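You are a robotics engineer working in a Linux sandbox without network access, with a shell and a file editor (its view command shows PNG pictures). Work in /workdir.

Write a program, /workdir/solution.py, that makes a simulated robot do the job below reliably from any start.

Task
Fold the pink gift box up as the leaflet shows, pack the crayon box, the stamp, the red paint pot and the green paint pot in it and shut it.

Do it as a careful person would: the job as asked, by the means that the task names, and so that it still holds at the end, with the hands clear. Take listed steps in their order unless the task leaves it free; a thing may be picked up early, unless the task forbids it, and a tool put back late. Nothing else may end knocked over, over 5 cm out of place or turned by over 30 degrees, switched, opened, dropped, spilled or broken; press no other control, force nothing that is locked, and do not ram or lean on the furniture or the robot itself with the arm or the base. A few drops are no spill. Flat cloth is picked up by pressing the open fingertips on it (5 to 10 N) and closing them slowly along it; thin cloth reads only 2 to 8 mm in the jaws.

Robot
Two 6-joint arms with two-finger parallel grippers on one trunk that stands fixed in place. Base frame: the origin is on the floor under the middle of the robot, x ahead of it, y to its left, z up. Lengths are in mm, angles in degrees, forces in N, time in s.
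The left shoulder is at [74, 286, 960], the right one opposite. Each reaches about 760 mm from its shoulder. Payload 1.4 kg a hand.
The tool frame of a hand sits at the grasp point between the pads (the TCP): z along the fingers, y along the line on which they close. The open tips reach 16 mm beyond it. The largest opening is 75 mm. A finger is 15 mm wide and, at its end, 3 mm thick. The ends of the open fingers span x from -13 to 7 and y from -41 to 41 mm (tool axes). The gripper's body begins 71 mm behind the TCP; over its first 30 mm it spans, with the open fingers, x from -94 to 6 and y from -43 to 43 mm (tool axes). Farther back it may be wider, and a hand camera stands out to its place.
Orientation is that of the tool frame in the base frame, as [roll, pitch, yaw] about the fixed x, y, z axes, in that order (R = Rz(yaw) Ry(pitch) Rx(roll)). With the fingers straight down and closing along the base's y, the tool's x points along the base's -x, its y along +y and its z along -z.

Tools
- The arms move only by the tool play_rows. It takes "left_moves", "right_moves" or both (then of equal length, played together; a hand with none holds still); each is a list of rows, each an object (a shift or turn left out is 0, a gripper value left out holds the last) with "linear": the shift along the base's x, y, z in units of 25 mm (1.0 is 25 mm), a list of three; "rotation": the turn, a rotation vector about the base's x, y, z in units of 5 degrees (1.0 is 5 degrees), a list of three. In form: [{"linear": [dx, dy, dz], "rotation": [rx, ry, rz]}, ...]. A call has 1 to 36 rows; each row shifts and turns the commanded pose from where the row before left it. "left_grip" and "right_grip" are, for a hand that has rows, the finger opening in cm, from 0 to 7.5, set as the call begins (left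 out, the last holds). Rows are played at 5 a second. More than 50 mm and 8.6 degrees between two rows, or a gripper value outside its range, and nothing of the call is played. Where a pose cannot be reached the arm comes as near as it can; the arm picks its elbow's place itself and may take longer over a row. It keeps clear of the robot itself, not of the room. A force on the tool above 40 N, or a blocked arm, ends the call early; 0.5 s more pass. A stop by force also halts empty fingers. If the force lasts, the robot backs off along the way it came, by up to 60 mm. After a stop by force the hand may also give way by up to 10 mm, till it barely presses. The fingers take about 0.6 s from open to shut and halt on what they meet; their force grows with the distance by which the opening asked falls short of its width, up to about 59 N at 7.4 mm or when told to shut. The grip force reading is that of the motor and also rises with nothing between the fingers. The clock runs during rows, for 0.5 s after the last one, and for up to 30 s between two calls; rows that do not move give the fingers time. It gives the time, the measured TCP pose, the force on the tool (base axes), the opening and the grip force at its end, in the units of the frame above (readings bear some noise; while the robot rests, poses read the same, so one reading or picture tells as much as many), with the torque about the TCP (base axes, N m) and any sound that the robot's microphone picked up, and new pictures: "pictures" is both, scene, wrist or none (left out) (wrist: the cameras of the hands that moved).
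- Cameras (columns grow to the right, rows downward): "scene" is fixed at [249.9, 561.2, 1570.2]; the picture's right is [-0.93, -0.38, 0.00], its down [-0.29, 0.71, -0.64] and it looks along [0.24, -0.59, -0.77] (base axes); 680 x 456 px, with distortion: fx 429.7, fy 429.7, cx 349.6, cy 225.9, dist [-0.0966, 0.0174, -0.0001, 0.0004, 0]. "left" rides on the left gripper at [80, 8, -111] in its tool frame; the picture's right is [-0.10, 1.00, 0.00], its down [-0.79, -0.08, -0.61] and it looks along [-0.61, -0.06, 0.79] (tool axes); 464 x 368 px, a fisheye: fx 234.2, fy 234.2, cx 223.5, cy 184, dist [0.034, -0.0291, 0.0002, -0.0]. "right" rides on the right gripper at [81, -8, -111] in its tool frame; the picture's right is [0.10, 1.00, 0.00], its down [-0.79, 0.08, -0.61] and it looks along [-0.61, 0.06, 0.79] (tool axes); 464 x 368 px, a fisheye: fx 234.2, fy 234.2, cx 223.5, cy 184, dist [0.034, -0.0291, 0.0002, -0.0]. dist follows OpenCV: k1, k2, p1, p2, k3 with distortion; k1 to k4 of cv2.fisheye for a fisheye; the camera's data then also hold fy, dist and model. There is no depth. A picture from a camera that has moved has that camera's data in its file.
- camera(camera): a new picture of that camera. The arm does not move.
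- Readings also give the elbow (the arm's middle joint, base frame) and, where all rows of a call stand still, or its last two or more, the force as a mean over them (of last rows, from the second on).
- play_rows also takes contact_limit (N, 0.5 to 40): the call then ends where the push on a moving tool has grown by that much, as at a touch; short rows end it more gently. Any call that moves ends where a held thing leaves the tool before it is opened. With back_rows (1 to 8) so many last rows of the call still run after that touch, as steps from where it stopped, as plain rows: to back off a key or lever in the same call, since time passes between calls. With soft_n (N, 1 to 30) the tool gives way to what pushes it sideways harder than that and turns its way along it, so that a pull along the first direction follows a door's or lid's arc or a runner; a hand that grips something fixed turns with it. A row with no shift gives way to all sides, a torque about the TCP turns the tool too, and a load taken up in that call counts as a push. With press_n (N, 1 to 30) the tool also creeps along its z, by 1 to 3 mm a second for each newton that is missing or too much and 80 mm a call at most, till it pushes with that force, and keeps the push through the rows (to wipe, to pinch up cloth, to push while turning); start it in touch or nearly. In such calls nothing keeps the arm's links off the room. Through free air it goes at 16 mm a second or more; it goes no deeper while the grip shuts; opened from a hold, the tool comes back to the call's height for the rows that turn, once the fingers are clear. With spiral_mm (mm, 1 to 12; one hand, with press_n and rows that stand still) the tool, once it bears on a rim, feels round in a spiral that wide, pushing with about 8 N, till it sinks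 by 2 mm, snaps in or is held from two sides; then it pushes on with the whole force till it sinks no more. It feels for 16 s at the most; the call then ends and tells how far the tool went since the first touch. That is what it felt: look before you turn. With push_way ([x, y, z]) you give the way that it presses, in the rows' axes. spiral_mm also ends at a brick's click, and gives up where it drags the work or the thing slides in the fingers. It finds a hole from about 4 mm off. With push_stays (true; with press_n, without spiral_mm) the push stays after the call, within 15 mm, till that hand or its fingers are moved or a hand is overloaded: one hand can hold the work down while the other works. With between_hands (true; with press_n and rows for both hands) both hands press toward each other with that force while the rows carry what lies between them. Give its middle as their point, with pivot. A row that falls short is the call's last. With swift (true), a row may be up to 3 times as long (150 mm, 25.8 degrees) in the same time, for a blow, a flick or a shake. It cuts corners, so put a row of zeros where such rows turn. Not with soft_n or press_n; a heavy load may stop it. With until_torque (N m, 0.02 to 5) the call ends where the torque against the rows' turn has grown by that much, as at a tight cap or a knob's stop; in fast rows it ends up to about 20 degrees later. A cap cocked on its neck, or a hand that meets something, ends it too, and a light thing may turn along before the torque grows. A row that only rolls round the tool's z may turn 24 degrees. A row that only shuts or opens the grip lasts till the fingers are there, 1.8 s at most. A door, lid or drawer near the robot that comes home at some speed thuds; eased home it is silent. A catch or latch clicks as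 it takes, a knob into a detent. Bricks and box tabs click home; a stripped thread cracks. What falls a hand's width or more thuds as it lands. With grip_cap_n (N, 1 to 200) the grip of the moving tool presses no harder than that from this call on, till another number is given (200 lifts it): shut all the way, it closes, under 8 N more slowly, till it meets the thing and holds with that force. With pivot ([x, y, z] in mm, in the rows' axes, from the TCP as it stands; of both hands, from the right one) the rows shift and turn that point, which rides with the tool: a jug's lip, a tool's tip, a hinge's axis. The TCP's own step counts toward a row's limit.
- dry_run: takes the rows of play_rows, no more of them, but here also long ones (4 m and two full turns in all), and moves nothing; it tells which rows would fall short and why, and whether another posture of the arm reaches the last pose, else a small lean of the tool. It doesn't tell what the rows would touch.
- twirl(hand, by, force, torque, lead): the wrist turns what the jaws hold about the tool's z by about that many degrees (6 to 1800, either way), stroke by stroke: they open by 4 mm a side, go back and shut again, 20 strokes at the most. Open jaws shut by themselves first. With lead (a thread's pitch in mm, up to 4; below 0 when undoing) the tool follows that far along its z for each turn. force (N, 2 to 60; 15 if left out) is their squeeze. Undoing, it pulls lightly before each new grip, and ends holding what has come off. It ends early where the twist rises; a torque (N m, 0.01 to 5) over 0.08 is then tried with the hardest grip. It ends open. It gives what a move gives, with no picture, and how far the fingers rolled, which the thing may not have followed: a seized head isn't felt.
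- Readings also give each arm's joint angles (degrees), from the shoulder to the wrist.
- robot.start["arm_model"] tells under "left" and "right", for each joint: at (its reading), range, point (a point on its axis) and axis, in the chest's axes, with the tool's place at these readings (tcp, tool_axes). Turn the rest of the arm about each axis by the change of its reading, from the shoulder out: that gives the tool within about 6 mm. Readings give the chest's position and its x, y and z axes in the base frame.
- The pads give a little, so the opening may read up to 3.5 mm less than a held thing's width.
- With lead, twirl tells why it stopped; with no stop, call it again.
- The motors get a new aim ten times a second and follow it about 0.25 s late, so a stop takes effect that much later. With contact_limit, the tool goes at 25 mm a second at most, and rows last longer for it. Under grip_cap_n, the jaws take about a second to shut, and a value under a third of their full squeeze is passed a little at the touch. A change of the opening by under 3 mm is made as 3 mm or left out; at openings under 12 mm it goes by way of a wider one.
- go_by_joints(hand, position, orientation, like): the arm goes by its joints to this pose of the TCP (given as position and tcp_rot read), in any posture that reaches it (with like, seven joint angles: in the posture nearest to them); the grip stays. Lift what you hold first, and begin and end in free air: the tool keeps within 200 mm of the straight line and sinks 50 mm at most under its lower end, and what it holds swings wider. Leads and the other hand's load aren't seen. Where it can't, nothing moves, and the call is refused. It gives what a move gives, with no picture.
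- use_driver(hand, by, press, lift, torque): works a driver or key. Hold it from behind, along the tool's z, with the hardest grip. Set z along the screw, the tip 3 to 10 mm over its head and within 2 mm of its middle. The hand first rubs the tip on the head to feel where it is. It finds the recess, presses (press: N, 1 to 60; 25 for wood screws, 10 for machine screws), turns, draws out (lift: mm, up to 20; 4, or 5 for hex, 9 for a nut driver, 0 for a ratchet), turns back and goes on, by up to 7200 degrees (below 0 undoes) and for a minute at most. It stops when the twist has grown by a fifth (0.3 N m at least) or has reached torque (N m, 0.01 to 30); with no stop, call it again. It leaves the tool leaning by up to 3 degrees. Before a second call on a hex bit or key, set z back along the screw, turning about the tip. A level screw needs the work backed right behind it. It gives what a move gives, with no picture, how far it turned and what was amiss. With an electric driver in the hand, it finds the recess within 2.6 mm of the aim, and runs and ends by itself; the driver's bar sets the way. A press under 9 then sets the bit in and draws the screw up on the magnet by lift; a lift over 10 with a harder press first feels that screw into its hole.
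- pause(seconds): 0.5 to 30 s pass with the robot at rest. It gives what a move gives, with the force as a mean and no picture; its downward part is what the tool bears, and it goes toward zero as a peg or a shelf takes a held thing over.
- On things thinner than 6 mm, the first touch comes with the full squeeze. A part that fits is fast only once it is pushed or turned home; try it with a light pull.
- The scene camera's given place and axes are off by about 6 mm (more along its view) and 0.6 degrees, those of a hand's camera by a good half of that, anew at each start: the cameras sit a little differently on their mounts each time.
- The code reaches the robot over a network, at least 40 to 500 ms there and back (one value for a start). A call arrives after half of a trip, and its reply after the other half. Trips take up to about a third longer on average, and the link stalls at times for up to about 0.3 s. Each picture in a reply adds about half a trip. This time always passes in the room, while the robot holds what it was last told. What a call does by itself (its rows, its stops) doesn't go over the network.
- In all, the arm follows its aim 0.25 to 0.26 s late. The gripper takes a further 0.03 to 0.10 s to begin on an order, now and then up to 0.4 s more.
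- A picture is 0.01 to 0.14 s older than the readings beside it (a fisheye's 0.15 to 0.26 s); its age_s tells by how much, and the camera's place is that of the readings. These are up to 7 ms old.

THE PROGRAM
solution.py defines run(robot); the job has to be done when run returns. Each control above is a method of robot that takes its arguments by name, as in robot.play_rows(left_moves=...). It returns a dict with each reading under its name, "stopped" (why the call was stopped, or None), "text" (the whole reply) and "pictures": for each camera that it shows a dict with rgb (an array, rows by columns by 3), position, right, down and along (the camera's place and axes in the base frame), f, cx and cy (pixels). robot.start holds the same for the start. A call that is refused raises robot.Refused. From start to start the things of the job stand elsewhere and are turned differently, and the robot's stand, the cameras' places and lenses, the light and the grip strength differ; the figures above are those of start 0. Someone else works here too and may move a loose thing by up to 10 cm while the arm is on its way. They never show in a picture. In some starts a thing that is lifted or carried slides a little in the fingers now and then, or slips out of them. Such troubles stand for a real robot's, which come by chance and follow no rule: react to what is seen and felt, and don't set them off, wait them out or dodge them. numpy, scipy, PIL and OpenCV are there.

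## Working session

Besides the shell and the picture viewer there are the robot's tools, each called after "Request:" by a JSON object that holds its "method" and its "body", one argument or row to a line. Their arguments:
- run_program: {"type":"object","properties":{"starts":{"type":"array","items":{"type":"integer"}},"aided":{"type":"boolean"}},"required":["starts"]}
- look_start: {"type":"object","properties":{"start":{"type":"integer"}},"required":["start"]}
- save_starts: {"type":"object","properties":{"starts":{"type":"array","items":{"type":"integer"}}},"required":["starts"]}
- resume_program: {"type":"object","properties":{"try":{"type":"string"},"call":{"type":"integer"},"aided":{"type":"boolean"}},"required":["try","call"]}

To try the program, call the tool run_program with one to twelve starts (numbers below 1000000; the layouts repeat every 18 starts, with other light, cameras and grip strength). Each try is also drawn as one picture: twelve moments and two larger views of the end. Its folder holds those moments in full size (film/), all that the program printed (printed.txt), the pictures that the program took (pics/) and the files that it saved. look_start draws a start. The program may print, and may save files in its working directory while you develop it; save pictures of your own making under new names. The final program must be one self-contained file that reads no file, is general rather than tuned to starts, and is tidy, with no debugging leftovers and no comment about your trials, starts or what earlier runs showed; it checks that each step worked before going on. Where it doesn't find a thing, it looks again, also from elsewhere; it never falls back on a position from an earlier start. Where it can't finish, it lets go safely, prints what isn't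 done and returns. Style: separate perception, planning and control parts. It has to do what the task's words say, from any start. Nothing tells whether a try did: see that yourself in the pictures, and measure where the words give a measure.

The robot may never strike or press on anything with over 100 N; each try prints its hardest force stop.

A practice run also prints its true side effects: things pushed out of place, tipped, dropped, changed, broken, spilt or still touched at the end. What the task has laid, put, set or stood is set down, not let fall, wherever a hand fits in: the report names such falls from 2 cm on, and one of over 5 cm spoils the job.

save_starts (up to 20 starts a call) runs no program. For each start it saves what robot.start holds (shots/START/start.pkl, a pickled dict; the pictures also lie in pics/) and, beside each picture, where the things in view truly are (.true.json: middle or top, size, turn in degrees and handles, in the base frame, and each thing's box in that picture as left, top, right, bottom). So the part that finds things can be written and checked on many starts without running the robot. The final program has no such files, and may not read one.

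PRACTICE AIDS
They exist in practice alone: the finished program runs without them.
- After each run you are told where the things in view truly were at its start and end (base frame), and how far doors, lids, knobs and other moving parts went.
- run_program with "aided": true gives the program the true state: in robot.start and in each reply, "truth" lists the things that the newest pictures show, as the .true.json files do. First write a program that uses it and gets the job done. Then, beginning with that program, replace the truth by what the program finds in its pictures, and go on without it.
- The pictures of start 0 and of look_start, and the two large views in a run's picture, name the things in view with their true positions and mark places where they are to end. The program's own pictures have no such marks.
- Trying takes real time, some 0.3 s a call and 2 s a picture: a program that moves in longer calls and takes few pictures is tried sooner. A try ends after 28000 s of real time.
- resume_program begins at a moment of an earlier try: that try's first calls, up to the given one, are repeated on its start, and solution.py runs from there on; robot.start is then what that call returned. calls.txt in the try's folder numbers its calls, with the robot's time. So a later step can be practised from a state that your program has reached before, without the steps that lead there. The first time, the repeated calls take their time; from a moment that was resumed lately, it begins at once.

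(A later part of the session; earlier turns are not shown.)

```bash
cd /workdir; cat src/1_see.py
```

```text
# ======================================================================================
# Perception
# ======================================================================================

FINGERTIP = vec(7, 2, 16)       # the corner of a finger that its camera sees; y is counted from the pad


def camera_mount(hand):
    side = mirror(hand)
    u, _, v = np.linalg.svd(np.array([[-0.098 * side, -0.787, -0.609], [0.995, -0.078 * side, -0.06 * side],
                                      [0, -0.612, 0.791]]))
    return vec(80, 8 * side, -111), u @ v


def sample(image, pixels, outside=np.nan):
    """The image's values at these pixels."""
    flat = pixels.reshape(-1, 2).astype(np.float32)
    padded = np.pad(flat, ((0, -len(flat) % 512 or 512), (0, 0))).reshape(-1, 512, 2)
    values = cv2.remap(image, padded, None, cv2.INTER_LINEAR, borderMode=cv2.BORDER_CONSTANT,
                       borderValue=(outside,) * 3)
    return values.reshape(-1, *image.shape[2:])[:len(flat)].reshape(*pixels.shape[:-1], *image.shape[2:])


def disc(size):
    return cv2.getStructuringElement(cv2.MORPH_ELLIPSE, (size, size))


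class View:
    """One picture, with its lens, its place and the colour measures that are read from it."""

    def __init__(self, picture):
        self.fisheye = picture['model'] == 'fisheye'
        self.k = np.array(picture['dist'], float)
        self.focal, self.centre = vec(picture['f'], picture['fy']), vec(picture['cx'], picture['cy'])
        u, _, v = np.linalg.svd(np.column_stack([picture['right'], picture['down'], picture['along']]))
        self.eye, self.axes = np.array(picture['position'], float), u @ v
        self.rgb = cv2.GaussianBlur(np.asarray(picture['rgb'], np.float32), (0, 0), 0.7)
        self.value = self.rgb.max(-1)
        magenta = self.rgb[..., 0] + self.rgb[..., 2] - 2 * self.rgb[..., 1]
        smooth = cv2.GaussianBlur(magenta, (0, 0), 1.2)
        grey = (smooth > -0.08 * self.value - 3) & (smooth < 0.24 * self.value + 5)
        dark = (grey & (self.value < 0.42 * np.percentile(self.value, 90))).astype(np.uint8)
        robot = cv2.dilate(cv2.morphologyEx(dark, cv2.MORPH_OPEN, disc(9)), disc(17)) & dark
        self.hidden = cv2.dilate(robot, disc(5)) > 0
        self.magenta = np.where(self.hidden, np.nan, magenta).astype(np.float32)
        pink = np.clip((magenta / (self.value + 60) - 0.04) / 0.08, 0, 1)
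        self.pink = cv2.GaussianBlur(np.where(self.hidden, 0, 2 * pink - 1).astype(np.float32), (0, 0), 2)

    def lens(self, points):
        """Pixels of points given in the camera's axes."""
        k = self.k
        if self.fisheye:
            radius = np.hypot(points[..., 0], points[..., 1]) + 1e-9
            angle = np.arctan2(radius, points[..., 2])
            bent = np.where(angle > 1.3, 9, angle * np.polyval([*k[::-1], 1], angle * angle))
            return points[..., :2] * (bent / radius)[..., None] * self.focal + self.centre
        flat = points[..., :2] / np.maximum(points[..., 2:], 1e-3)
        square = np.minimum((flat * flat).sum(-1, keepdims=True), 2.0)
        return flat * np.polyval([k[4], k[1], k[0], 1], square) * self.focal + self.centre

    def project(self, points):
        return self.lens((points - self.eye) @ self.axes)


def fingertip_error(view, hand, gap):
    """How far the fingertips lie from where the camera's given mount puts them, or None if unclear."""
    place, axes = camera_mount(hand)
    tips = np.array([FINGERTIP * [1, side, 1] + [0, side * gap / 2, 0] for side in (-1, 1)])
    found = []
    for x0, y0 in view.lens((tips - place) @ axes).round().astype(int) - [30, 22]:
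        patch = cv2.resize(view.value[y0:y0 + 56, x0:x0 + 60], None, fx=4, fy=4, interpolation=cv2.INTER_CUBIC)
        finger, ground = np.percentile(patch[-30:], 12), np.median(patch[:60])
        labels = cv2.connectedComponents((patch < (finger + ground) / 2).astype(np.uint8))[1]
        if ground - finger < 60 or not labels[-1].any():
            return None
        rows, columns = np.nonzero(labels == np.bincount(labels[-1][labels[-1] > 0]).argmax())
        top = rows.min()
        if top < 4 or np.ptp(columns[rows < top + 24]) > 50:
            return None
        found.append([x0 + (columns[rows < top + 10].mean() + 0.5) / 4 - 0.5, y0 + (top + 0.5) / 4 - 0.5])
    fit = least_squares(lambda shift: (view.lens((tips + shift - place) @ axes) - found).ravel(), np.zeros(3))
    return fit.x if abs(fit.fun).max() < 1 and np.linalg.norm(fit.x) < 16 else None


# Spread of an arm's errors: joint zeros, tool pose, give under torque, backlash, pose of the arm's foot.
ARM_SPREAD = np.array([[1, 1, 1, 3, 3, 3], [4, 4, 4, 0.5, 0.5, 0.5], [0.01, 0.1, 0.2, 0.5, 0.5, 0.5],
                       [0.01, 0.01, 0.01, 0.2, 0.3, 0.3], [8, 8, 8, 0.6, 0.6, 0.6]])


def erring_pose(errors, q, hand, torques):
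    """The true pose of the frame that carries the camera, given the arm's errors."""
    zeros, tool, give, backlash, foot = errors.reshape(5, 6) * ARM_SPREAD
    position, rotation = forward(q + zeros + give * torques + backlash * np.tanh(torques / 0.05), hand)
    base, tilt = shoulder(hand) - 60 * UP, turn(foot[3:])
    return base + tilt @ (position + rotation @ tool[:3] - base) + foot[:3], tilt @ rotation @ turn(tool[3:])


class Outline:
    """The edges of the box that a view should show: steps from pink to not pink, and cut edges on pink."""

    def __init__(self, view, box, angles, chosen):
        rotations, shifts = panel_frames(angles)
        self.origin = vec(box[0], box[1], TABLE)
        self.rotations, self.shifts = rot_z(box[2]) @ rotations, shifts @ rot_z(box[2]).T + self.origin
        frames = self.rotations[BLANK.frame[chosen]]
        point = np.einsum('nij,nj->ni', frames, BLANK.point[chosen]) + self.shifts[BLANK.frame[chosen]]
        out, face, slot = np.einsum('nij,nj->ni', frames, BLANK.out[chosen]), frames[..., 2], BLANK.slot[chosen]
        distance = np.linalg.norm(view.eye - point, axis=1)
        toward, along = (view.eye - point) / distance[:, None], np.cross(face, out)
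        across = unit(np.cross(along, toward))
        width = np.where(slot, 5 * abs((out * across).sum(1)), CARD * abs((face * across).sum(1)))
        beside = across * (width / 2 + 2.5 * distance / view.focal[0])[:, None]
        hits = BLANK.first_hit(self.rotations, self.shifts, view.eye,
                               np.vstack([point, point - beside, point + beside])).reshape(3, -1)
        before, behind = np.isfinite(hits[1]), np.isfinite(hits[2])
        cut_shows = BLANK.cut[chosen] & ((toward * out).sum(1) > 0.15) | slot
        step = (before != behind) & (abs((along * toward).sum(1)) < 0.93)
        line = before & behind & cut_shows & (width * view.focal[0] / distance > 1.3)
        keep = (step | line) & (hits[0] > 1 - 4 / distance)
        across *= np.where(before, 1, -1)[:, None]
        point += across * (width * np.where(line, 0, np.where(cut_shows, -0.17, 0.5)))[:, None]
        self.point, self.across, self.line = point[keep], across[keep], line[keep]
        self.rides_on = BLANK.rides_on[chosen][keep]
        self.pixel = view.project(self.point)
        self.tangent = view.project(self.point + along[keep]) - self.pixel
        self.normal = unit(self.tangent)[:, ::-1] * [1, -1]
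        self.scale = ((view.project(self.point + self.across) - self.pixel) * self.normal).sum(1)
        self.normal *= np.sign(self.scale)[:, None]
        self.scale = abs(self.scale)
        self.width = width[keep] * self.scale

    def measure(self, view, span):
        """Per point: how far off (pixels) the best edge within span lies, if there is one, and if it is in sight."""
        span = np.broadcast_to(span, len(self.point))
        offsets = np.arange(-np.ceil(span.max(initial=1)), np.ceil(span.max(initial=1)) + 0.1, 0.5)
        centre = self.pixel[:, None] + self.normal[:, None] * offsets[:, None]
        reach = (self.normal * np.where(self.line, self.width / 2 + 2.2, 2)[:, None])[:, None]
        near, middle, far = (sample(view.magenta, centre + k * reach) for k in (-1, 0, 1))
        rim, line = np.minimum(near, far), self.line[:, None]
        response = np.where(line, (near + far) / 2 - middle, near - far)
        clear = np.where(line, (rim > 15) & (rim - middle > 0.2 * (rim + 20)),
                         (near > 12) & (near - far > 0.45 * (abs(near) + abs(far) + 20)))
        away = abs(offsets) / span[:, None]
        merit = np.where(clear & (away <= 1), response * (1 - 0.4 * away ** 2), 0)
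        best = merit.argmax(1)
        peak = np.where(clear & (abs(offsets - offsets[best][:, None]) < 2.1), response, 0)
        weight = np.maximum(peak - 0.7 * peak.max(1, keepdims=True), 0)
        return (weight @ offsets / (weight.sum(1) + 1e-9), merit.max(1) > 0,
                np.isfinite(response[:, len(offsets) // 2]))

    def coverage(self, view):
        """The length (pixels) of the picture's edges that this outline accounts for, less what it shows in vain."""
        error, found, in_sight = self.measure(view, 3.0)
        ends = (self.pixel + self.normal * error[:, None])[:, None] + self.tangent[:, None] * [[-3], [3]]
        canvas = np.zeros(view.value.shape, np.float32)
        for chosen, worth in ((~found, -0.4), (found, 0.6), (found & (abs(error) < 2), 0.85), (found & (abs(error) < 1), 1)):
            cv2.polylines(canvas, ends[chosen & in_sight].round().astype(np.int32), False, worth, 4)
        return canvas.sum() / 5

    def slopes(self, view):
        """How each point's pixel moves with the camera's pose, and with the box's pose and its angles."""
        def about(origin):
            return np.radians(np.cross(self.point - origin, self.across))

        columns = [self.across[:, 0], self.across[:, 1], about(self.origin)[:, 2]]
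        for j, (_, point, out) in enumerate(HINGES.values()):
            rotation = self.rotations[j + 1]
            swing = about(rotation @ vec(*point, 0) + self.shifts[j + 1]) @ rotation @ vec(out[1], -out[0], 0)
            columns.append(swing * self.rides_on[:, j])
        scale = self.scale[:, None]
        return -np.hstack([self.across, about(view.eye)]) * scale, np.column_stack(columns) * scale


def search_box(view, box, angles, reach, swing, fine=False):
    """The box's place within reach and swing that best parts pink from not pink, and how well it does."""
    outline = Outline(view, box, angles, slice(None, None, 2))
    point, across = outline.point[~outline.line] - outline.origin, outline.across[~outline.line]
    step = 4 if fine else 10
    grid = np.arange(-np.ceil(reach / step), np.ceil(reach / step) + 1) * step
    shifts = np.stack(np.meshgrid(grid, grid, [0]), -1).reshape(-1, 1, 3)
    best = (-np.inf, box)
    for yaw in np.arange(-np.ceil(swing * 3 / step), np.ceil(swing * 3 / step) + 1) * step / 3:
        inside, outside = (
            sample(view.pink, view.project((point + k * step * across) @ rot_z(yaw).T + outline.origin + shifts), 0)
            for k in (-1, 1))
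        score = (np.minimum(inside, -outside) + 0.5 * (inside - outside)).sum(1) / (2 * len(point))
        score -= 0.02 * ((shifts[:, 0] ** 2).sum(1) / reach ** 2 + (yaw / swing) ** 2)
        if score.max() > best[0]:
            best = (score.max(), box + [*shifts[score.argmax(), 0, :2], yaw])
    return best if fine else search_box(view, best[1], angles, 10, 3, True)


class Estimate:
    """A Kalman filter over both arms' errors, the box's place (x, y, yaw) and its panels' angles."""

    ARM = {'left': slice(0, 30), 'right': slice(30, 60)}
    BOX, ANGLES, SHAPE, SLOP = slice(60, 63), slice(63, 77), slice(60, 77), slice(77, 83)

    def __init__(self):
        self.mean = np.zeros(83)
        self.cov = np.diag(np.r_[np.ones(60), 400, 400, 16, np.full(14, 0.1), np.ones(6)])
        self.tip_errors = {hand: [] for hand in HANDS}
        self.unsure = {}

    @property
    def box(self):
        return self.mean[self.BOX].copy()

    def box_frame(self):
        return vec(*self.box[:2], TABLE), rot_z(self.box[2])

    def angle(self, name):
        return self.mean[self.ANGLES][PANELS.index(name)]

    def tool_pose(self, q, hand):
        position, rotation = erring_pose(self.mean[self.ARM[hand]], q, hand, gravity_torques(q, hand))
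        return position + rotation @ np.median(self.tip_errors[hand] or [np.zeros(3)], 0), rotation

    def _reset(self, index, value, spread):
        self.mean[index], self.cov[index, :], self.cov[:, index] = value, 0, 0
        self.cov[index, index] = spread ** 2

    def box_moved(self, spread, to=None):
        """The box may have shifted by about this much, from where it was or from where it was taken to."""
        if to is not None:
            self.mean[self.BOX] = to
        self.cov[self.BOX, self.BOX] += np.diag([spread, spread, spread / 3]) ** 2

    def panel_moved(self, name, guess, low=None, high=None, spread=4):
        """The panel should now stand at about guess; with low and high, the next views search that range."""
        self._reset(63 + PANELS.index(name), guess, spread)
        if low is not None:
            self.unsure[name,] = np.arange(low, high + 1, 2.0)[:, None]

    def panels_moved(self, names, choices):
        """These panels stand at one of these sets of angles, most likely the first. The next views choose."""
        for name, guess in zip(names, choices[0]):
            self.panel_moved(name, guess)
        self.unsure[names] = np.array(choices, float)

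    def _place_camera(self, view, state, q, hand, torques):
        """Puts the view where this state has it, and tells how its pose changes with the arm's errors."""
        place, axes = camera_mount(hand)

        def camera(errors):
            position, rotation = erring_pose(errors, q, hand, torques)
            return position + rotation @ place, rotation @ axes

        errors = state[self.ARM[hand]]
        eye, frame = camera(errors)
        view.eye, view.axes = eye + state[self.SLOP][:3], turn(state[self.SLOP][3:]) @ frame
        nudged = [camera(errors + 0.01 * nudge) for nudge in np.eye(30)]
        return np.array([[*(e - eye), *turn_of(f @ frame.T)] for e, f in nudged]).T / 0.01

    def locate(self, view, hand, q):
        """Puts a hand camera's view where the arm's estimated errors have it."""
        self._place_camera(view, self.mean * (np.arange(83) < 77), q, hand, gravity_torques(q, hand))
        return view

    def _fit(self, view, state, arm, chosen, spans):
        """Moves the state until the chosen edges fit the view. Gives it with its covariance."""
        prior = np.linalg.inv(self.cov)
        for span in spans:
            camera_slopes = self._place_camera(view, state, *arm)
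            outline = Outline(view, state[self.BOX], state[self.ANGLES], chosen)
            error, found, _ = outline.measure(view, span)
            by_camera, by_shape = outline.slopes(view)
            slopes = np.zeros((len(error), len(state)))
            slopes[:, self.ARM[arm[1]]], slopes[:, self.SLOP] = by_camera @ camera_slopes, by_camera
            slopes[:, self.SHAPE] = by_shape
            step = np.zeros(len(state))
            for loose in (span, span / 2.5, span / 5):
                misfit = (error - slopes @ step) / max(loose, 0.8)
                weight = found / (1 + misfit ** 2) ** 2 / (1 + outline.scale ** 2 + (span / 4) ** 2)
                information = prior + slopes.T @ (slopes * weight[:, None])
                step = np.linalg.solve(information, slopes.T @ (weight * error) - prior @ (state - self.mean))
            state = state + step
        self._place_camera(view, state, *arm)
        return state, np.linalg.inv(information)

    @staticmethod
    def _support(view, box, angles, chosen, span):
        """How many of the chosen edge points are found, and how many are in sight."""
        error, found, in_sight = Outline(view, box, angles, chosen).measure(view, span)
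        return (found * in_sight * (1 - 0.5 * (error / span) ** 2)).sum(), in_sight.sum()

    def _scan(self, view, state, names):
        """The best supported choice of angles for some panels, or None where the view doesn't show them.

        A panel can mimic the edges behind it, so a choice far from the guess must also explain more of the picture.
        """
        index = [PANELS.index(name) for name in names]
        own, shapes = BLANK.rides_on[:, index].any(1), np.tile(state[self.ANGLES], (len(self.unsure[names]), 1))
        shapes[:, index] = self.unsure[names]
        off = abs(shapes - self.mean[self.ANGLES])[:, index].max(1)
        merit = np.array([self._support(view, state[self.BOX], shape, own, 3.0) for shape in shapes]) @ [1, -0.3] - off / 30
        best = max(np.argmax(np.where(off < 15, merit, -np.inf)), np.argmax(merit),
                   key=lambda i: Outline(view, state[self.BOX], shapes[i], own | self._steady()).coverage(view))
        return shapes[best, index] if merit[best] > 3 else None

    def _steady(self):
        return ~BLANK.rides_on[:, [PANELS.index(name) for names in self.unsure for name in names]].any(1)

    def _match(self, view, arm):
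        """The state that fits the view's steady edges, and the share of them that it explains."""
        state, own = self.mean.copy(), self.ARM[arm[1]]
        camera_slopes = self._place_camera(view, state, *arm)
        doubt = np.sqrt(np.diag(camera_slopes @ self.cov[own, own] @ camera_slopes.T)[3:].sum() * 25
                        + np.diag(self.cov)[self.BOX] @ [0.5, 0.5, 4])
        spans = (10, 6, 4, 3)
        if doubt > 6:
            state[self.BOX] = search_box(view, self.box, state[self.ANGLES], min(3 * doubt, 140), min(doubt, 30))[1]
            spans = (22, 16, 12) + spans
        state, _ = self._fit(view, state, arm, self._steady(), spans)
        found, in_sight = self._support(view, state[self.BOX], state[self.ANGLES], self._steady(), 2.5)
        self.quality = (found, in_sight, doubt)
        return state, found / max(in_sight, 30)

    def absorb(self, view, hand, q, gap):
        """Takes in a hand camera's view. False, with the box left where it was, if the view does not show it."""
        tip_error = fingertip_error(view, hand, gap) if gap > 45 else None
        if tip_error is not None:
            self.tip_errors[hand].append(tip_error)
        for i, spread in enumerate((0.6, 0.6, 0.6, 0.12, 0.12, 0.12)):
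            self._reset(77 + i, 0, spread)
        arm, cov = (q, hand, gravity_torques(q, hand)), self.cov.copy()
        state, share = self._match(view, arm)
        if share < 0.6:
            self.box_moved(35)
            elsewhere, its_share = self._match(view, arm)
            if its_share > max(0.65, share + 0.15):
                state, share = elsewhere, its_share
            else:
                self.cov = cov
        if share < 0.45:
            return False
        self._place_camera(view, state, *arm)
        for names in sorted(self.unsure, key=lambda names: PANELS.index(names[0])):
            choice = self._scan(view, state, names)
            if choice is not None:
                del self.unsure[names]
                for name, angle in zip(names, choice):
                    state[63 + PANELS.index(name)] = angle
                    self.panel_moved(name, angle)
        self.mean, self.cov = self._fit(view, state, arm, self._steady(), (4, 3, 3))
        drift = np.r_[np.zeros(63), np.full(14, 0.1), np.zeros(6)]
        drift[self.ARM[hand]][:6] = (0.04 / ARM_SPREAD[0]) ** 2
        self.cov += np.diag(drift)
        return True


def plan_view(view, image, xs, ys, height, outside=0):
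    """The image as it lies on a level plane this far above the table, with rows along x and columns along y."""
    x, y = np.meshgrid(xs, ys, indexing='ij')
    return sample(image, view.project(np.stack([x, y, np.full(x.shape, TABLE + height)], -1)), outside)


def table_edge(scene):
    """The x of the table's near edge: where the top's colour begins."""
    xs, ys = np.arange(150, 560, 3.0), np.arange(-100, 600, 5.0)
    colours = np.log(plan_view(scene, scene.rgb, xs, ys, 0) + 8)
    top = np.median(colours[(plan_view(scene, scene.magenta, xs, ys, 0) < -8) & (xs[:, None] > 340)], 0)
    shade = (colours - top).mean(-1)
    alike = (np.linalg.norm(colours - top - shade[..., None], axis=-1) < 0.06) & (abs(shade) < 0.5)
    share = cv2.morphologyEx(alike.astype(np.uint8), cv2.MORPH_OPEN, disc(5)).mean(1)
    return xs[np.argmax(share > 0.05)]


# Hue and how far it may be off, least and most saturation.
COLOURS = {'red': (0, 16, 0.5, 1), 'green': (130, 42, 0.36, 1), 'yellow': (51, 14, 0.42, 1),
           'wood': (28, 19, 0.17, 0.64), 'white': (0, 180, 0, 0.3)}


def coloured(view, name):
    """For each pixel, how surely it shows this colour on a face that is turned up to the light."""
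    hue, saturation, value = cv2.split(cv2.cvtColor(view.rgb, cv2.COLOR_RGB2HSV))
    middle, off, least, most = COLOURS[name]
    lit = {'green': 0.2, 'red': 0.4}.get(name, 0.6) * np.percentile(value, 90)
    return ((abs(wrap(hue - middle)) <= off) & (saturation >= least) & (saturation <= most)) * np.minimum(
        value / lit, 1).astype(np.float32) ** 2


def find_good(view, good, near, reach):
    """The foot and the yaw of a thing within reach of a place and at its level, or None."""
    step = 1.5 if reach < 100 else 2.5
    half = int((good.length / 2 + 20) / step)
    grid = np.arange(-half - int(reach / step), half + int(reach / step) + 1) * step
    rim, middle = (plan_view(view, coloured(view, name), near[0] + grid, near[1] + grid, near[2] + good.height)
                   for name in (good.rim, good.middle))
    x, y = np.mgrid[-half:half + 1, -half:half + 1] * step

    def share(image, zone):
        return cv2.matchTemplate(image, (zone / zone.sum()).astype(np.float32), cv2.TM_CCORR)

    best = (0.85, None)
    for yaw in range(0, good.period or 1, 3 if reach < 100 else 10):
        along, across = (abs(x * axis[0] + y * axis[1]) for axis in (cos_sin(yaw), cos_sin(yaw + 90)))
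        depth = np.minimum(good.length / 2 - along, good.width / 2 - across)
        band, core = 6, 13
        if not good.period:
            depth, band, core = good.width / 2 - np.hypot(x, y), 4, 4.5
        on_rim, in_middle = share(rim, (depth >= 0) & (depth < band)), share(middle, depth >= core)
        score = (on_rim + in_middle - 0.6 * share(rim, (depth < 0) & (depth > -6))) * (np.minimum(on_rim, in_middle) > 0.3)
        if score.max() > best[0]:
            i, j = np.unravel_index(score.argmax(), score.shape)
            best = (score.max(), (near + [grid[i + half], grid[j + half], 0], yaw))
    find_good.score = best[0]
    return best[1]
```

```bash
cd /workdir; cat solution.py; for s in 8 13; do echo "#### $s"; sed -n '/== fold_front/,/== raise/p' runs/075_start$s/log.txt | cut -c1-200; done
```

```text
import sys
sys.path.insert(0,'/workdir/dev')
from h import *
def plan(j):
    print('!! box',true_box(j.spy.truth))
    for s in ('find_box','fold_sides_and_wings','fold_front_ears','roll_front_wall','lock_front_wall','raise_back_wall','pack_goods','shut_lid'):
        print('==',s,'call',j.spy.n,'t',j.spy.last['t'])
        j.watch={'roll_front_wall':('right',4),'shut_lid':('right',1)}.get(s)
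        getattr(j,s)();j.watch=None;j.true(s)
    j.stand_clear();j.spy.pause(seconds=20);j.true('later')
def run(robot):main(robot,plan,None,3600,False)
#### 8
== fold_front_ears call 207 t 309.1
 see38 t317 r ok 176/198 [4.9 4.1 0.3] fe- 3/-3 
 see39 t321 r ok 201/216 [4.1 2.1 0. ] fe- 2/-3 
 see40 t324 r ok 118/124 [4.8 3.6 0.1] fe- 2/-3 
 see41 t328 r ok 178/196 [4.3 2.8 0.2] fe- 2/-3 
 see42 t333 l ok 100/107 [3.2 1.8 0.4] fe- 2/-3 
 see43 t343 l ok 88/92 [2.5 2.5 0.3] top 4/4 fe- 1/-3 
 see44 t346 l ok 177/201 [4.5 3.6 0.5] be+ 2/-6 
 see45 t353 r ok 145/182 [ 5.3  2.3 -0.1] fe- 1/-3 be+ 2/-6 
 see46 t364 r ok 139/152 [ 4.2  2.5 -0.2] fe- 83/81 be+ 2/-6 
 see47 t366 r ok 146/175 [ 4.2  2.3 -0.1] be+ 2/-6 
 see48 t377 r ok 152/174 [ 6.5  1.  -0.6] fe+ 8/7 be+ 2/-6 
 see49 t378 r ok 115/133 [ 3.8  2.9 -0.3] be+ 2/-6 
 see50 t389 r ok 162/179 [ 4.4  1.7 -0.5] fe+ 84/83 be+ 2/-6 
 see51 t393 r ok 162/175 [ 5.5  2.4 -0.7] be+ 2/-6 
 see52 t403 r ok 128/146 [ 5.4  2.4 -0.7] front 32/31 be+ 2/-6 
 TRUE53 fold_front_ears [ 352.  130. -180.] z 741.0 front=31 top=7 inner=4 s-=81 s+=83 fe-=81 fe+=83
== roll_front_wall call 272 t 402.9
 see54 t409 l ok 95/108 [ 4.2  2.6 -0.4] be+ 2/-6 
   f 3 [-1. 60. 78.] lag [ 1.  9. -4.] F [-3.4 -1. ] gap 46 gf 0
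   f 5 [-1. 54. 74.] lag [ 1.  3. -3.] F [-3.5 -4.3] gap 46 gf 0
   f 7 [-1. 49. 67.] lag [ 1.  1. -1.] F [-2.2 -5.9] gap 46 gf 0
   f 9 [-1. 47. 58.] lag [ 1. -2.  0.] F [-1.  -7.4] gap 38 gf 1
 TRUE55  [ 351.  130. -180.] z 741.0 front=91 top=54 inner=17 s+=92 fe-=98 fe+=90
   f 11 [-0. 46. 46.] lag [ 0. -4.  3.] F [ 0.3 -8.2] gap 38 gf 1
   f 14 [-0. 47. 36.] lag [ 0. -5.  4.] F [-0.2 -9. ] gap 35 gf 2
   f 16 [ 1. 43. 25.] lag [-1.  3.  4.] F [ 0.8 -5.4] gap 32 gf 1
   f 18 [-0. 49. 22.] lag [0. 2. 1.] F [ 1.1 -3.6] gap 28 gf 1
 TRUE56  [ 352.  129. -180.] z 741.0 front=87 top=79 inner=67 s-=88 fe-=89
  squeezed True
 see57 t437 r ok 55/101 [ 3.8  2.6 -0.4] front 52/51 top 42/43 inner 1/60 fe+ 84/89 be+ 2/-6 
   f 0 [ 1. 49. 59.] lag [-1. -7. -6.] F [ -4.3 -10.6] gap 37 gf 0
   f 0 [ 1. 48. 59.] lag [-1. -6. -5.] F [ -6.5 -13.1] gap 37 gf 0
   f 0 [ 1. 48. 59.] lag [-1. -6. -5.] F [ -8.5 -15.5] gap 37 gf 0
   f 1 [ 1. 47. 58.] lag [-1. -5. -5.] F [ -9. -16.] gap 37 gf 0
 TRUE58  [ 352.  130. -180.] z 741.0 front=54 top=61 inner=60 s-=90
   f 1 [ 1. 48. 56.] lag [-1. -6. -7.] F [ -8.1 -16.6] gap 37 gf 1
   f 1 [ 1. 47. 56.] lag [-1. -6. -7.] F [ -8.  -16.7] gap 37 gf 1
   f 1 [ 1. 47. 56.] lag [-1. -6. -7.] F [ -7.9 -16.7] gap 37 gf 0
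   f 1 [ 1. 47. 56.] lag [-1. -6. -7.] F [ -7.8 -16.8] gap 37 gf 0
 TRUE59  [ 352.  130. -180.] z 741.0 top=63 inner=59
   f 1 [ 1. 47. 56.] lag [-1. -6. -7.] F [ -7.8 -16.8] gap 37 gf 0
   f 1 [ 1. 47. 56.] lag [-1. -6. -7.] F [ -7.8 -16.9] gap 37 gf 0
   f 1 [ 1. 47. 56.] lag [-1. -6. -7.] F [ -7.7 -16.9] gap 37 gf 0
 see60 t455 r ok 49/55 [ 3.6  4.5 -0.6] front 47/50 top 49/43 inner 56/60 fe+ 84/89 be+ 2/-6 
   f 0 [ 1. 49. 29.] lag [-1.  2. -6.] F [-1.2 -7.5] gap 30 gf 9
 TRUE61  [ 352.  130. -180.] z 741.0 front=86 top=30 inner=104 s-=92 fe-=96
   f 1 [ 1. 49. 28.] lag [-1.  2. -6.] F [-1.3 -8.9] gap 30 gf 8
   >> 323 stopped in row 1 (right hand): the held thing left the tool; the commanded pose is now the measured one
   f 4 [ 0. 55.  2.] lag [-0. -0. 19.] F [ 0.  -3.7] gap 26 gf 2
  squeezed True
 see62 t477 r ok 53/97 [ 4.8  4.5 -0.9] front 52/52 top 43/43 inner 1/64 fe+ 84/88 be+ 2/-6 
TROUBLE the front wall could not be rolled over
calls 335 t 476.6 real 1054 cpu 15
#### 13
== fold_front_ears call 214 t 379.6
 see39 t388 r ok 185/194 [-14.8   0.6  -0.3] 
 see40 t393 r ok 207/217 [-14.3  -0.9  -0.5] 
 see41 t397 r ok 114/116 [-14.2  -1.4  -0.3] 
 see42 t401 r ok 174/182 [-14.5  -2.   -0.2] 
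 see43 t407 l ok 104/107 [-15.1  -2.4   0. ] 
 see44 t418 l ok 92/93 [-15.   -1.4  -0.1] top 4/4 
 see45 t422 l ok 186/199 [-15.6  -0.8  -0.4] 
 see46 t429 r ok 140/174 [-14.6  -1.8  -0.5] 
 see47 t442 r ok 146/161 [-14.6  -2.3  -0.7] fe- 84/82 
 see48 t445 r ok 156/186 [-14.1  -1.3  -1.2] 
 see49 t458 r ok 152/175 [-13.6  -3.   -0.1] fe+ 8/8 
 see50 t460 r ok 137/167 [-15.4  -1.4   0.1] 
 see51 t473 r ok 162/181 [-14.4  -1.8   0. ] fe+ 84/84 
 see52 t477 r ok 155/170 [-14.3  -2.2  -0.2] 
 see53 t489 r ok 134/151 [-14.4  -2.1  -0.2] front 34/33 
 TRUE54 fold_front_ears [ 377.  135. -181.] z 741.0 front=33 top=8 inner=1 fe-=82 fe+=84
== roll_front_wall call 279 t 488.9
 see55 t496 l ok 97/107 [-14.9  -2.1  -0. ] 
   f 3 [-3. 62. 78.] lag [ 3.  8. -4.] F [-3.7 -1.2] gap 46 gf 0
   f 5 [-2. 55. 74.] lag [ 2.  2. -3.] F [-4.2 -4.7] gap 46 gf 0
   f 7 [-1. 50. 67.] lag [ 1.  0. -1.] F [-3.1 -6.4] gap 46 gf 0
   f 8 [-1. 48. 59.] lag [ 1. -4. -0.] F [-2.6 -8.4] gap 38 gf 0
 TRUE56  [ 376.  135. -181.] z 741.0 front=91 top=51 inner=13 s+=92 fe-=98 fe+=90
   f 11 [-1. 45. 51.] lag [ 1. -3.  3.] F [-1.8 -8.5] gap 38 gf 0
   f 14 [ 1. 47. 37.] lag [-1. -6.  4.] F [ -1.6 -10.1] gap 38 gf 1
   f 16 [ 2. 42. 26.] lag [-2.  4.  3.] F [-0.6 -6.8] gap 34 gf 0
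   f 17 [ 2. 46. 23.] lag [-2.  5.  0.] F [ 0.2 -4.8] gap 29 gf 1
 TRUE57  [ 376.  135. -181.] z 741.0 front=90 top=71 inner=71 s-=87 fe-=92
   f 18 [ 0. 50. 20.] lag [-0.  5. -0.] F [ 0.9 -4.4] gap 28 gf 1
   >> 300 stopped in row 4 (right hand): the force on the tool passed its limit at 40 N (the readings are from after the stop); the commanded pose is now the measured one
 see58 t529 r ok 26/36 [-18.3   0.7  -0.3] front 52/51 top 49/41 inner 41/47 
   f 3 [ 4. 49. 15.] lag [-4. -3. 14.] F [ 0.2 -3.9] gap 33 gf 1
   f 5 [ 1. 53. 15.] lag [-1.  2.  6.] F [ 0.9 -0.9] gap 27 gf 1
  squeezed True
 see59 t551 r ok 51/95 [-15.5  -0.4  -0.4] front 52/52 top 43/42 inner 1/63 
   f 0 [ 2. 57. 57.] lag [ -2. -14.  -3.] F [ -5.8 -11. ] gap 37 gf 0
 TRUE60  [ 380.  135. -181.] z 741.0 front=50 top=48 inner=64 s-=83 s+=88 fe-=81 fe+=86
   f 0 [ 2. 56. 56.] lag [ -2. -13.  -2.] F [ -9.5 -14. ] gap 37 gf 0
   f 1 [ 3. 52. 55.] lag [-3. -9. -1.] F [-10.3 -14.6] gap 37 gf 1
   f 1 [ 2. 51. 53.] lag [ -2. -10.  -4.] F [ -9.4 -15.2] gap 37 gf 1
   f 1 [ 2. 51. 53.] lag [ -2. -10.  -4.] F [ -9.3 -15.3] gap 37 gf 1
 TRUE61  [ 380.  135. -181.] z 741.0 front=52 top=62 inner=61 s-=90 s+=90 fe-=88 fe+=88
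   f 2 [ 2. 52. 53.] lag [ -2. -10.  -3.] F [ -9.2 -15.4] gap 37 gf 1
   f 2 [ 2. 52. 51.] lag [ -2. -11.  -7.] F [ -9.  -16.4] gap 37 gf 1
   f 2 [ 2. 51. 51.] lag [ -2. -10.  -7.] F [ -8.9 -16.6] gap 37 gf 0
   f 2 [ 2. 52. 51.] lag [ -2. -10.  -6.] F [ -8.8 -16.7] gap 37 gf 0
 TRUE62  [ 380.  135. -181.] z 741.0 top=65 inner=57
   f 2 [ 2. 52. 50.] lag [ -2. -11.  -6.] F [ -8.7 -16.7] gap 37 gf 1
   f 2 [ 2. 52. 50.] lag [ -2. -11.  -6.] F [ -8.7 -16.8] gap 37 gf 1
   f 2 [ 2. 52. 50.] lag [ -2. -11.  -6.] F [ -8.7 -16.8] gap 37 gf 1
   f 2 [ 2. 52. 50.] lag [ -2. -11.  -6.] F [ -8.6 -16.8] gap 37 gf 0
 TRUE63  [ 380.  135. -181.] z 741.0 front=51
 see64 t576 r ok 46/51 [-17.2   0.7  -0.2] front 42/44 top 49/42 inner 57/63 
TROUBLE the front wall could not be rolled over
calls 340 t 576.4 real 1294 cpu 15
```

```bash
cd /workdir; for s in 2 5 1 6 16 3; do echo "#### $s"; sed -n '/== roll_front/,/== raise/p' runs/075_start$s/log.txt | grep -v '^   f [0-9] ' | cut -c1-170; done
```

```text
#### 2
== roll_front_wall call 279 t 442.1
 see56 t450 l ok 89/100 [ 7.2 -0.6  0.1] top 9/3 inner 0/8 
 TRUE57  [ 353.  136. -180.] z 741.0 front=91 top=54 inner=22 s+=91 fe-=98 fe+=90
   f 12 [-0. 47. 41.] lag [ 0. -6.  8.] F [ 0.7 -6.3] gap 37 gf 1
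   f 15 [ 1. 47. 32.] lag [-1. -4.  4.] F [ 0.5 -6.4] gap 37 gf 2
   f 15 [-0. 45. 32.] lag [ 0.  3. -6.] F [ 0.5 -5.2] gap 32 gf 1
   f 16 [ 1. 45. 31.] lag [-1.  3. -5.] F [ 0.5 -6.2] gap 32 gf 1
 TRUE58  [ 353.  136. -180.] z 741.0 top=98 inner=25 s-=90 fe-=90
   >> 299 stopped in row 1 (right hand): the held thing left the tool; the commanded pose is now the measured one
   >> 301 stopped in row 4 (right hand): the held thing left the tool; the commanded pose is now the measured one
   >> 303 stopped in row 4 (right hand): the held thing left the tool; the commanded pose is now the measured one
 see59 t482 r ok 47/54 [6.1 0.4 0.1] front 53/52 top 47/57 inner 28/15 fe+ 83/88 
 TRUE60  [ 355.  136. -180.] z 741.0 front=84 top=78 inner=46 s-=92 fe-=95
   >> 317 stopped in row 1 (right hand): the held thing left the tool; the commanded pose is now the measured one
  squeezed True
 see61 t509 r ok 109/123 [6.8 0.4 0. ] front 90/90 top 76/70 inner 103/108 fe+ 85/90 
 TRUE62 roll_front_wall [ 356.  136. -180.] z 741.0 front=90 top=70 inner=108 s-=88 fe-=90
== lock_front_wall call 330 t 509.3
 see63 t521 r ok 75/98 [6.  0.4 0.1] top 76/70 inner 103/108 fe+ 85/90 
 see64 t528 r ok 83/109 [ 5.9 -0.5 -0.1] top 76/70 inner 103/107 fe- 86/90 fe+ 85/90 
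 see65 t535 r ok 76/100 [ 5.9 -0.4 -0.1] top 76/70 fe- 85/90 fe+ 85/90 
 TRUE66 lock_front_wall [ 356.  136. -180.] z 742.0 inner=106 w-=92
== raise_back_wall call 349 t 542.1
#### 5
== roll_front_wall call 269 t 467.3
 see52 t474 l ok 95/103 [-5.6 -0.5 -0.9] top 12/7 inner -0/5 
 TRUE53  [ 363.  138. -180.] z 741.0 front=91 top=55 inner=19 s+=88 fe-=98 fe+=91
   f 12 [-0. 48. 38.] lag [ 0. -6. 11.] F [-0.  -6.5] gap 38 gf 1
   f 14 [-1. 47. 36.] lag [ 1. -4. -0.] F [-0.9 -7.8] gap 35 gf 1
   f 15 [-0. 43. 33.] lag [ 0.  3. -4.] F [-0.8 -7. ] gap 32 gf 1
   f 15 [ 0. 43. 31.] lag [-0.  5. -6.] F [-0.5 -6.9] gap 32 gf 0
 TRUE54  [ 363.  138. -180.] z 741.0 top=98 inner=24 s-=90 s+=90 fe-=90 fe+=90
   f 16 [-0. 44. 29.] lag [ 0.  4. -3.] F [-0.1 -7.4] gap 32 gf 0
   f 17 [-0. 46. 26.] lag [ 0.  5. -3.] F [ 0.3 -7.3] gap 30 gf 1
   f 19 [-0. 51. 17.] lag [0. 4. 4.] F [ 1.2 -6. ] gap 26 gf 1
  squeezed True
 see55 t513 r ok 137/152 [-7.5  1.6 -0.5] front 90/90 top 76/70 inner 103/108 fe+ 84/90 
 TRUE56 roll_front_wall [ 363.  138. -180.] z 741.0 top=70 inner=108 s-=88 s+=89
== lock_front_wall call 300 t 513.0
 see57 t526 r ok 81/110 [-6.8  1.8 -0.5] top 76/70 inner 103/108 fe- 86/90 fe+ 85/90 
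 see58 t534 r ok 80/109 [-6.8  0.6 -0.5] top 76/70 inner 103/107 fe- 86/90 fe+ 85/90 
 see59 t542 r ok 85/112 [-7.1  0.9 -0.5] top 76/70 fe- 85/90 fe+ 85/90 
 TRUE60 lock_front_wall [ 363.  138. -180.] z 742.0 front=90 inner=106 w-=91
== raise_back_wall call 319 t 548.4
#### 1
== roll_front_wall call 260 t 427.2
 see51 t434 l ok 105/112 [-6.8  4.5  0.6] 
 TRUE52  [ 372.  138. -180.] z 741.0 front=91 top=59 inner=13 s-=83 s+=88 fe-=98 fe+=91
   f 12 [-0. 47. 40.] lag [ 0. -5.  9.] F [ 0.3 -6.7] gap 38 gf 1
   f 14 [-0. 46. 37.] lag [ 0. -4. -1.] F [-0.4 -8.1] gap 35 gf 1
   f 15 [-0. 44. 35.] lag [ 0.  2. -6.] F [-0.6 -7.8] gap 32 gf 0
   f 15 [-0. 44. 30.] lag [ 0.  5. -4.] F [-0.2 -7.4] gap 32 gf 1
 TRUE53  [ 371.  138. -180.] z 741.0 top=98 inner=24 s-=90 s+=90 fe-=91 fe+=90
   f 16 [-1. 44. 28.] lag [ 1.  4. -3.] F [ 0.2 -7.7] gap 32 gf 0
   f 17 [-0. 47. 23.] lag [ 0.  4. -0.] F [ 0.7 -7.1] gap 28 gf 1
   f 18 [-1. 50. 20.] lag [1. 4. 1.] F [ 1.3 -6.7] gap 25 gf 2
   >> 285 stopped in row 1 (right hand): the held thing left the tool; the commanded pose is now the measured one
   >> 288 heard: click, click
  squeezed True
 see54 t474 r ok 116/133 [-7.9  6.5  0.8] front 90/89 top 76/81 inner 103/98 fe+ 84/90 
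 TRUE55 roll_front_wall [ 375.  136. -180.] z 741.0 front=89 top=81 inner=98 s-=89 s+=89 fe-=90
== lock_front_wall call 294 t 474.4
 see56 t486 r ok 82/111 [-8.8  5.3  0.8] top 76/81 inner 103/98 fe+ 84/90 
 TRUE57 lock_front_wall [ 375.  136. -180.] z 742.0 top=89 inner=90 w-=92
== raise_back_wall call 303 t 493.1
#### 6
== roll_front_wall call 270 t 381.2
 see53 t387 l ok 112/123 [ 1.1 -0.6 -0.5] top 11/7 inner -0/6 
 TRUE54  [ 358.  138. -180.] z 741.0 front=91 top=56 inner=19 s+=89 fe-=98 fe+=90
   f 12 [-0. 49. 37.] lag [ 0. -8. 12.] F [ 0.8 -6.3] gap 37 gf 1
   f 15 [ 0. 49. 35.] lag [-0. -6.  1.] F [-0.2 -7.5] gap 37 gf 1
   f 15 [ 0. 46. 33.] lag [-0.  3. -8.] F [-0.5 -6.7] gap 31 gf 0
   f 15 [-0. 45. 31.] lag [ 0.  3. -5.] F [-0.4 -7.8] gap 31 gf 0
 TRUE55  [ 358.  138. -180.] z 741.0 front=88 top=98 inner=27 s-=90 s+=90 fe-=90
   f 16 [ 0. 45. 26.] lag [-0.  4. -0.] F [ 0.1 -7.5] gap 31 gf 1
   f 18 [ 1. 49. 21.] lag [-1.  3.  1.] F [ 0.6 -6.5] gap 30 gf 1
   >> 294 stopped in row 1 (right hand): the held thing left the tool; the commanded pose is now the measured one
   >> 297 heard: click, click
  squeezed True
 see56 t419 r ok 107/121 [ 0.9  0.  -0.1] front 90/89 top 76/81 inner 103/98 fe- 85/90 fe+ 85/90 
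 TRUE57 roll_front_wall [ 360.  137. -180.] z 741.0 front=89 top=81 inner=98 s+=89
== lock_front_wall call 303 t 419.1
 see58 t429 r ok 90/117 [-0.4  0.9  0.1] top 76/81 inner 103/98 fe- 85/90 fe+ 85/90 
 TRUE59 lock_front_wall [ 360.  136. -180.] z 742.0 top=88 inner=92 s-=89 w-=92
== raise_back_wall call 312 t 434.3
#### 16
== roll_front_wall call 271 t 403.6
 see54 t410 l ok 93/102 [-5.7 -3.7 -0.9] top 8/3 inner 0/8 
   f 10 [-1. 47. 54.] lag [ 1. -2.  4.] F [-2.  -7.6] gap 38 gf 1
 TRUE55  [ 365.  138. -180.] z 741.0 front=91 top=55 inner=21 s+=87 fe-=98 fe+=92
   f 13 [-0. 48. 34.] lag [ 0. -7. 10.] F [-0.1 -7.3] gap 38 gf 1
   f 15 [ 1. 45. 33.] lag [-1. -1.  0.] F [-0.2 -6.7] gap 35 gf 0
   f 15 [ 0. 44. 32.] lag [-0.  4. -7.] F [-0.2 -6.2] gap 31 gf 1
   f 15 [-0. 45. 31.] lag [ 0.  4. -5.] F [-0.2 -7.2] gap 31 gf 0
 TRUE56  [ 365.  138. -180.] z 741.0 top=98 inner=24 s-=90 s+=90 fe-=92 fe+=91
   f 16 [-0. 46. 29.] lag [ 0.  3. -3.] F [-0.2 -7.8] gap 31 gf 1
   f 17 [-1. 47. 26.] lag [ 1.  4. -3.] F [ 0.2 -7.8] gap 28 gf 2
   f 18 [-0. 50. 22.] lag [ 0.  5. -1.] F [ 0.7 -7.8] gap 25 gf 1
  squeezed True
 see57 t443 r ok 139/151 [-7.3 -2.4 -0.8] front 91/90 top 76/77 inner 103/102 fe+ 85/90 
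 TRUE58 roll_front_wall [ 366.  138. -180.] z 741.0 front=90 top=77 inner=102 s-=88 s+=88 fe-=90 fe+=90
== lock_front_wall call 302 t 442.7
 see59 t454 r ok 74/102 [-6.5 -2.7 -0.8] fe+ 85/90 
   >> 309 heard: click, click
 TRUE60 lock_front_wall [ 366.  138. -180.] z 742.0 top=89 inner=90 w-=93
== raise_back_wall call 311 t 459.6
#### 3
== roll_front_wall call 269 t 410.5
 see53 t417 l ok 91/107 [-5.2 -0.3  0. ] 
 TRUE54  [ 363.  132. -181.] z 741.0 front=91 top=59 inner=14 s+=87 fe-=98 fe+=93
   f 12 [-1. 46. 45.] lag [ 1. -5.  4.] F [-0.9 -7.2] gap 36 gf 1
   f 15 [-1. 47. 35.] lag [ 1. -4.  1.] F [-1.5 -8.2] gap 36 gf 0
   f 15 [-0. 44. 33.] lag [ 0.  5. -8.] F [-1.5 -7.1] gap 32 gf 0
   f 15 [-1. 44. 31.] lag [ 1.  5. -5.] F [-1.3 -8. ] gap 32 gf 0
 TRUE55  [ 363.  132. -181.] z 741.0 top=98 inner=23 s-=91 s+=91 fe-=92
   f 16 [-0. 44. 26.] lag [ 0.  5. -1.] F [-0.7 -7.7] gap 32 gf 1
   f 17 [ 0. 47. 23.] lag [-0.  4. -0.] F [-0. -7.] gap 28 gf 1
   f 18 [-0. 49. 21.] lag [ 0.  5. -1.] F [ 0.7 -6.7] gap 25 gf 2
   >> 292 stopped in row 8 (right hand): the force on the tool passed its limit at 40 N (the readings are from after the stop); the commanded pose is now the measured one
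 see56 t446 r ok 29/32 [-4.9  0.4 -0.2] front 52/52 top 57/57 inner 40/37 
 TRUE57  [ 363.  132. -181.] z 741.0 front=82 top=58 inner=64 s-=92 s+=88 fe-=101 fe+=89
   >> 303 stopped in row 1 (right hand): the held thing left the tool; the commanded pose is now the measured one
   >> 306 stopped in row 1 (right hand): the held thing left the tool; the commanded pose is now the measured one
   >> 309 stopped in row 2 (right hand): the held thing left the tool; the commanded pose is now the measured one
  squeezed True
 see58 t479 r ok 109/123 [-7.3  1.4 -0.4] front 91/90 top 76/78 inner 103/101 fe+ 85/90 
 TRUE59 roll_front_wall [ 365.  130. -181.] z 741.0 front=90 top=78 inner=101 s-=89 fe-=90
== lock_front_wall call 321 t 478.6
 see60 t490 r ok 84/113 [-7.3  1.3 -0.5] fe+ 85/90 
   >> 328 heard: click, click
 TRUE61 lock_front_wall [ 365.  130. -181.] z 742.0 top=88 inner=91 w-=92
== raise_back_wall call 330 t 495.1
```

```bash
cd /workdir; cat dev/rd.py; cat dev/sheet.py; cat dev/tr.py | head -40; ls runs/075_start8 | head -20; ls dev; cat shots/0/pics/*scene.true.json 2>/dev/null | head -c 3000
```

```text
import sys;sys.path.insert(0,'/workdir/dev')
from h import *
run,hand,t0,t1=sys.argv[1],sys.argv[2],float(sys.argv[3]),float(sys.argv[4]);box=vec(*map(float,sys.argv[5].split(','))) if len(sys.argv)>5 else None
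last=None
for k,a,b,L in records(run):
    if t0<=L['t']<=t1:
        E=Estimate();E.__dict__.update(pickle.loads(b)[1]);bx=E.box if box is None else box
        r=L[hand+'_tcp_rot'];q=inverse((vec(*L[hand+'_position']),rot_z(r[2])@rot_y(r[1])@rot_x(r[0])),hand)
        P,R=E.tool_pose(q,hand);B=rot_z(-bx[2]);g=L[hand+'_finger_gap']
        T=[B@(P+R@vec(0,s*g/2,16)-[bx[0],bx[1],TABLE]) for s in(-1,1)]
        txt='%s %s lean %s gap %.0f gf %.0f F %s'%(T[0].round(),T[1].round(),-np.degrees(np.arcsin((B@R)[:2,2])).round(),g,L[hand+'_gripper_force'],(B@L[hand+'_ft_force']).round())
        if last is None or abs(np.r_[T[0],T[1]]-last).max()>1.5:print('t%.0f'%L['t'],txt.replace('.',''));last=np.r_[T[0],T[1]]
import sys,pickle,glob,cv2,numpy as np
run=sys.argv[1];ims=[]
for i in sys.argv[2:]:
    d=pickle.load(open(glob.glob('/workdir/runs/%s*/snap%03d.pkl'%(run,int(i)))[0],'rb'));im=cv2.imdecode(d['pic']['rgb'],1)[...,::-1].copy()
    if d['cam']=='scene':im=cv2.resize(im[140:416,200:548],(464,368),interpolation=cv2.INTER_CUBIC)
    cv2.putText(im,i,(4,18),0,.6,(0,255,255),2);ims.append(im)
c=3 if len(ims)!=4 else 2;ims+=[ims[0]*0]*(-len(ims)%c)
cv2.imwrite('/tmp/m.png',np.vstack([np.hstack(ims[i:i+c]) for i in range(0,len(ims),c)]))
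import sys,pickle,glob
sys.path.insert(0,'/workdir/dev')
from h import *
def snap(run,i):return pickle.load(open(glob.glob('/workdir/runs/%s*/snap%03d.pkl'%(run,int(i)))[0],'rb'))
def angles(d):return {n:d['truth'].get('pink gift box '+TN[n],{}).get('now',0) for n in PANELS}
if __name__=='__main__':
  for a in sys.argv[1:]:
    r,i=a.split(':');d=snap(r,i);print(a,true_box(d['truth']),' '.join('%s=%.1f'%(SH[n],v) for n,v in angles(d).items()))
calls.txt
ck.pkl
film
film.png
log.txt
pics
printed.txt
snap000.pkl
snap001.pkl
snap002.pkl
snap003.pkl
snap004.pkl
snap005.pkl
snap006.pkl
snap007.pkl
snap008.pkl
snap009.pkl
snap010.pkl
snap011.pkl
snap012.pkl
__pycache__
all.sh
cal11.pkl
calib.py
cam.py
colfit.py
core.py
dsee.py
est11.pkl
exp_065.py
exp_070.py
fit.py
h.py
kin.py
lib.py
m.sh
mock.py
mock2.py
mont.py
off.py
plan_057.py
plan_058.py
rd.py
sheet.py
src_073
src_074
steps.py
tgood.py
tlay.py
tr.py
tscan.py
tsee.py
where.py
{"time_s": 0.0, "things": [{"name": "pink gift box", "centre": [468.0, 160.0, 741.0], "size": [173.0, 153.0, 3.0], "yaw": 159.0, "tilt": 0, "foot_top_z": [740.0, 743.0], "box": [271, 267, 380, 364]}, {"name": "crayon box", "centre": [592.0, -303.0, 757.0], "size": [95.0, 52.0, 18.0], "yaw": -87.0, "tilt": 0, "foot_top_z": [748.0, 766.0], "box": [339, 144, 367, 174]}, {"name": "pink gift box inside", "top": [468.0, 158.0, 743.0], "size": [146.0, 116.0], "yaw": 159.0}, {"name": "stamp", "centre": [427.0, -302.0, 758.0], "size": [40.0, 40.0, 21.0], "yaw": -96.0, "tilt": 0, "foot_top_z": [748.0, 769.0], "box": [400, 165, 419, 180]}, {"name": "red paint pot", "centre": [510.0, -264.0, 763.0], "size": [38.0, 38.0, 31.0], "yaw": -110.0, "tilt": 0, "foot_top_z": [748.0, 779.0], "box": [369, 165, 383, 181]}, {"name": "green paint pot", "centre": [510.0, -340.0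, 763.0], "size": [38.0, 38.0, 31.0], "yaw": -70.0, "tilt": 0, "foot_top_z": [748.0, 779.0], "box": [379, 148, 392, 164]}, {"name": "pink gift box right lid wing", "centre": [305.0, 13.0, 741.0], "handles": [[290.0, 7.0, 741.0]], "moves": "turns", "axis": [0.36, 0.93, 0.0], "pivot": [322.0, 9.0, 741.0], "now": 0.0, "shut_open": [90.0, 0.0], "box": [393, 262, 439, 300]}, {"name": "pink gift box right back ear", "centre": [331.0, 107.0, 741.0], "handles": [[328.0, 88.0, 741.0]], "moves": "turns", "axis": [-0.93, 0.36, 0.0], "pivot": [340.0, 131.0, 741.0], "now": 0.0, "shut_open": [90.0, 0.0], "box": [380, 301, 406, 328]}, {"name": "pink gift box lid", "centre": [398.0, -21.0, 741.0], "moves": "turns", "axis": [-0.93, 0.36, 0.0], "pivot": [424.0, 46.0, 741.0], "now": 0.0, "shut_open": [90.0, 0.0], "box": [338, 223, 432, 299]}, {"name": "pink gift box back wall", "centre": [432.0, 67.0, 741.0], "moves": "turns", "axis": [-0.93, 0.36, 0.0], "pivot": [441.0, 88.0, 741.0], "now": -0.0, "shut_open": [90.0, 0.0], "box": [323, 256, 393, 313]}, {"name": "pink gift box lid flap", "centre": [366.0, -104.0, 741.0], "handles": [[362.0, -114.0, 741.0]], "moves": "turns", "axis": [-0.93, 0.36, 0.0], "pivot": [372.0, -87.0, 741.0], "now": 0.0, "shut_open": [90.0, 0.0], "box": [381, 220, 430, 259]}, {"name": "pink gift box right side", "centre": [367.0, 199.0, 741.0], "moves": "turns", "axis": [0.36, 0.93, 0.0], "pivot": [388.0, 191.0, 741.0], "now": 0.0, "shut_open": [90.0, 0.0], "box": [329, 315, 395, 378]}, {"name": "pink gift box left lid wing", "centre": [490.0, -59.0, 741.0], "handles": [[497.0, -73.0, 741.0]], "moves": "turns", "axis": [-0.36, -0.93, 0.0], "pivot": [475.0, -50.0, 741.0], "now": 0.0, "shut_open": [90.0, 0.0], "box": [337, 220, 376, 255]}, {"name": "pink gift box left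 back ear", "centre": [534.0, 28.0, 741.0], "handles": [[519.0, 14.0, 741.0]], "moves": "turns", "axis": [-0.93, 0.36, 0.0], "pivot": [544.0, 52.0, 741.0], "now": 0.0, "shut_open": [90.0, 0.0], "box": [309, 247, 337, 267]}, {"name": "pink gift box right front ear", "centre": [404.0, 294.0, 741.0], "handles": [[416.0, 313.0, 741.0]], "
```

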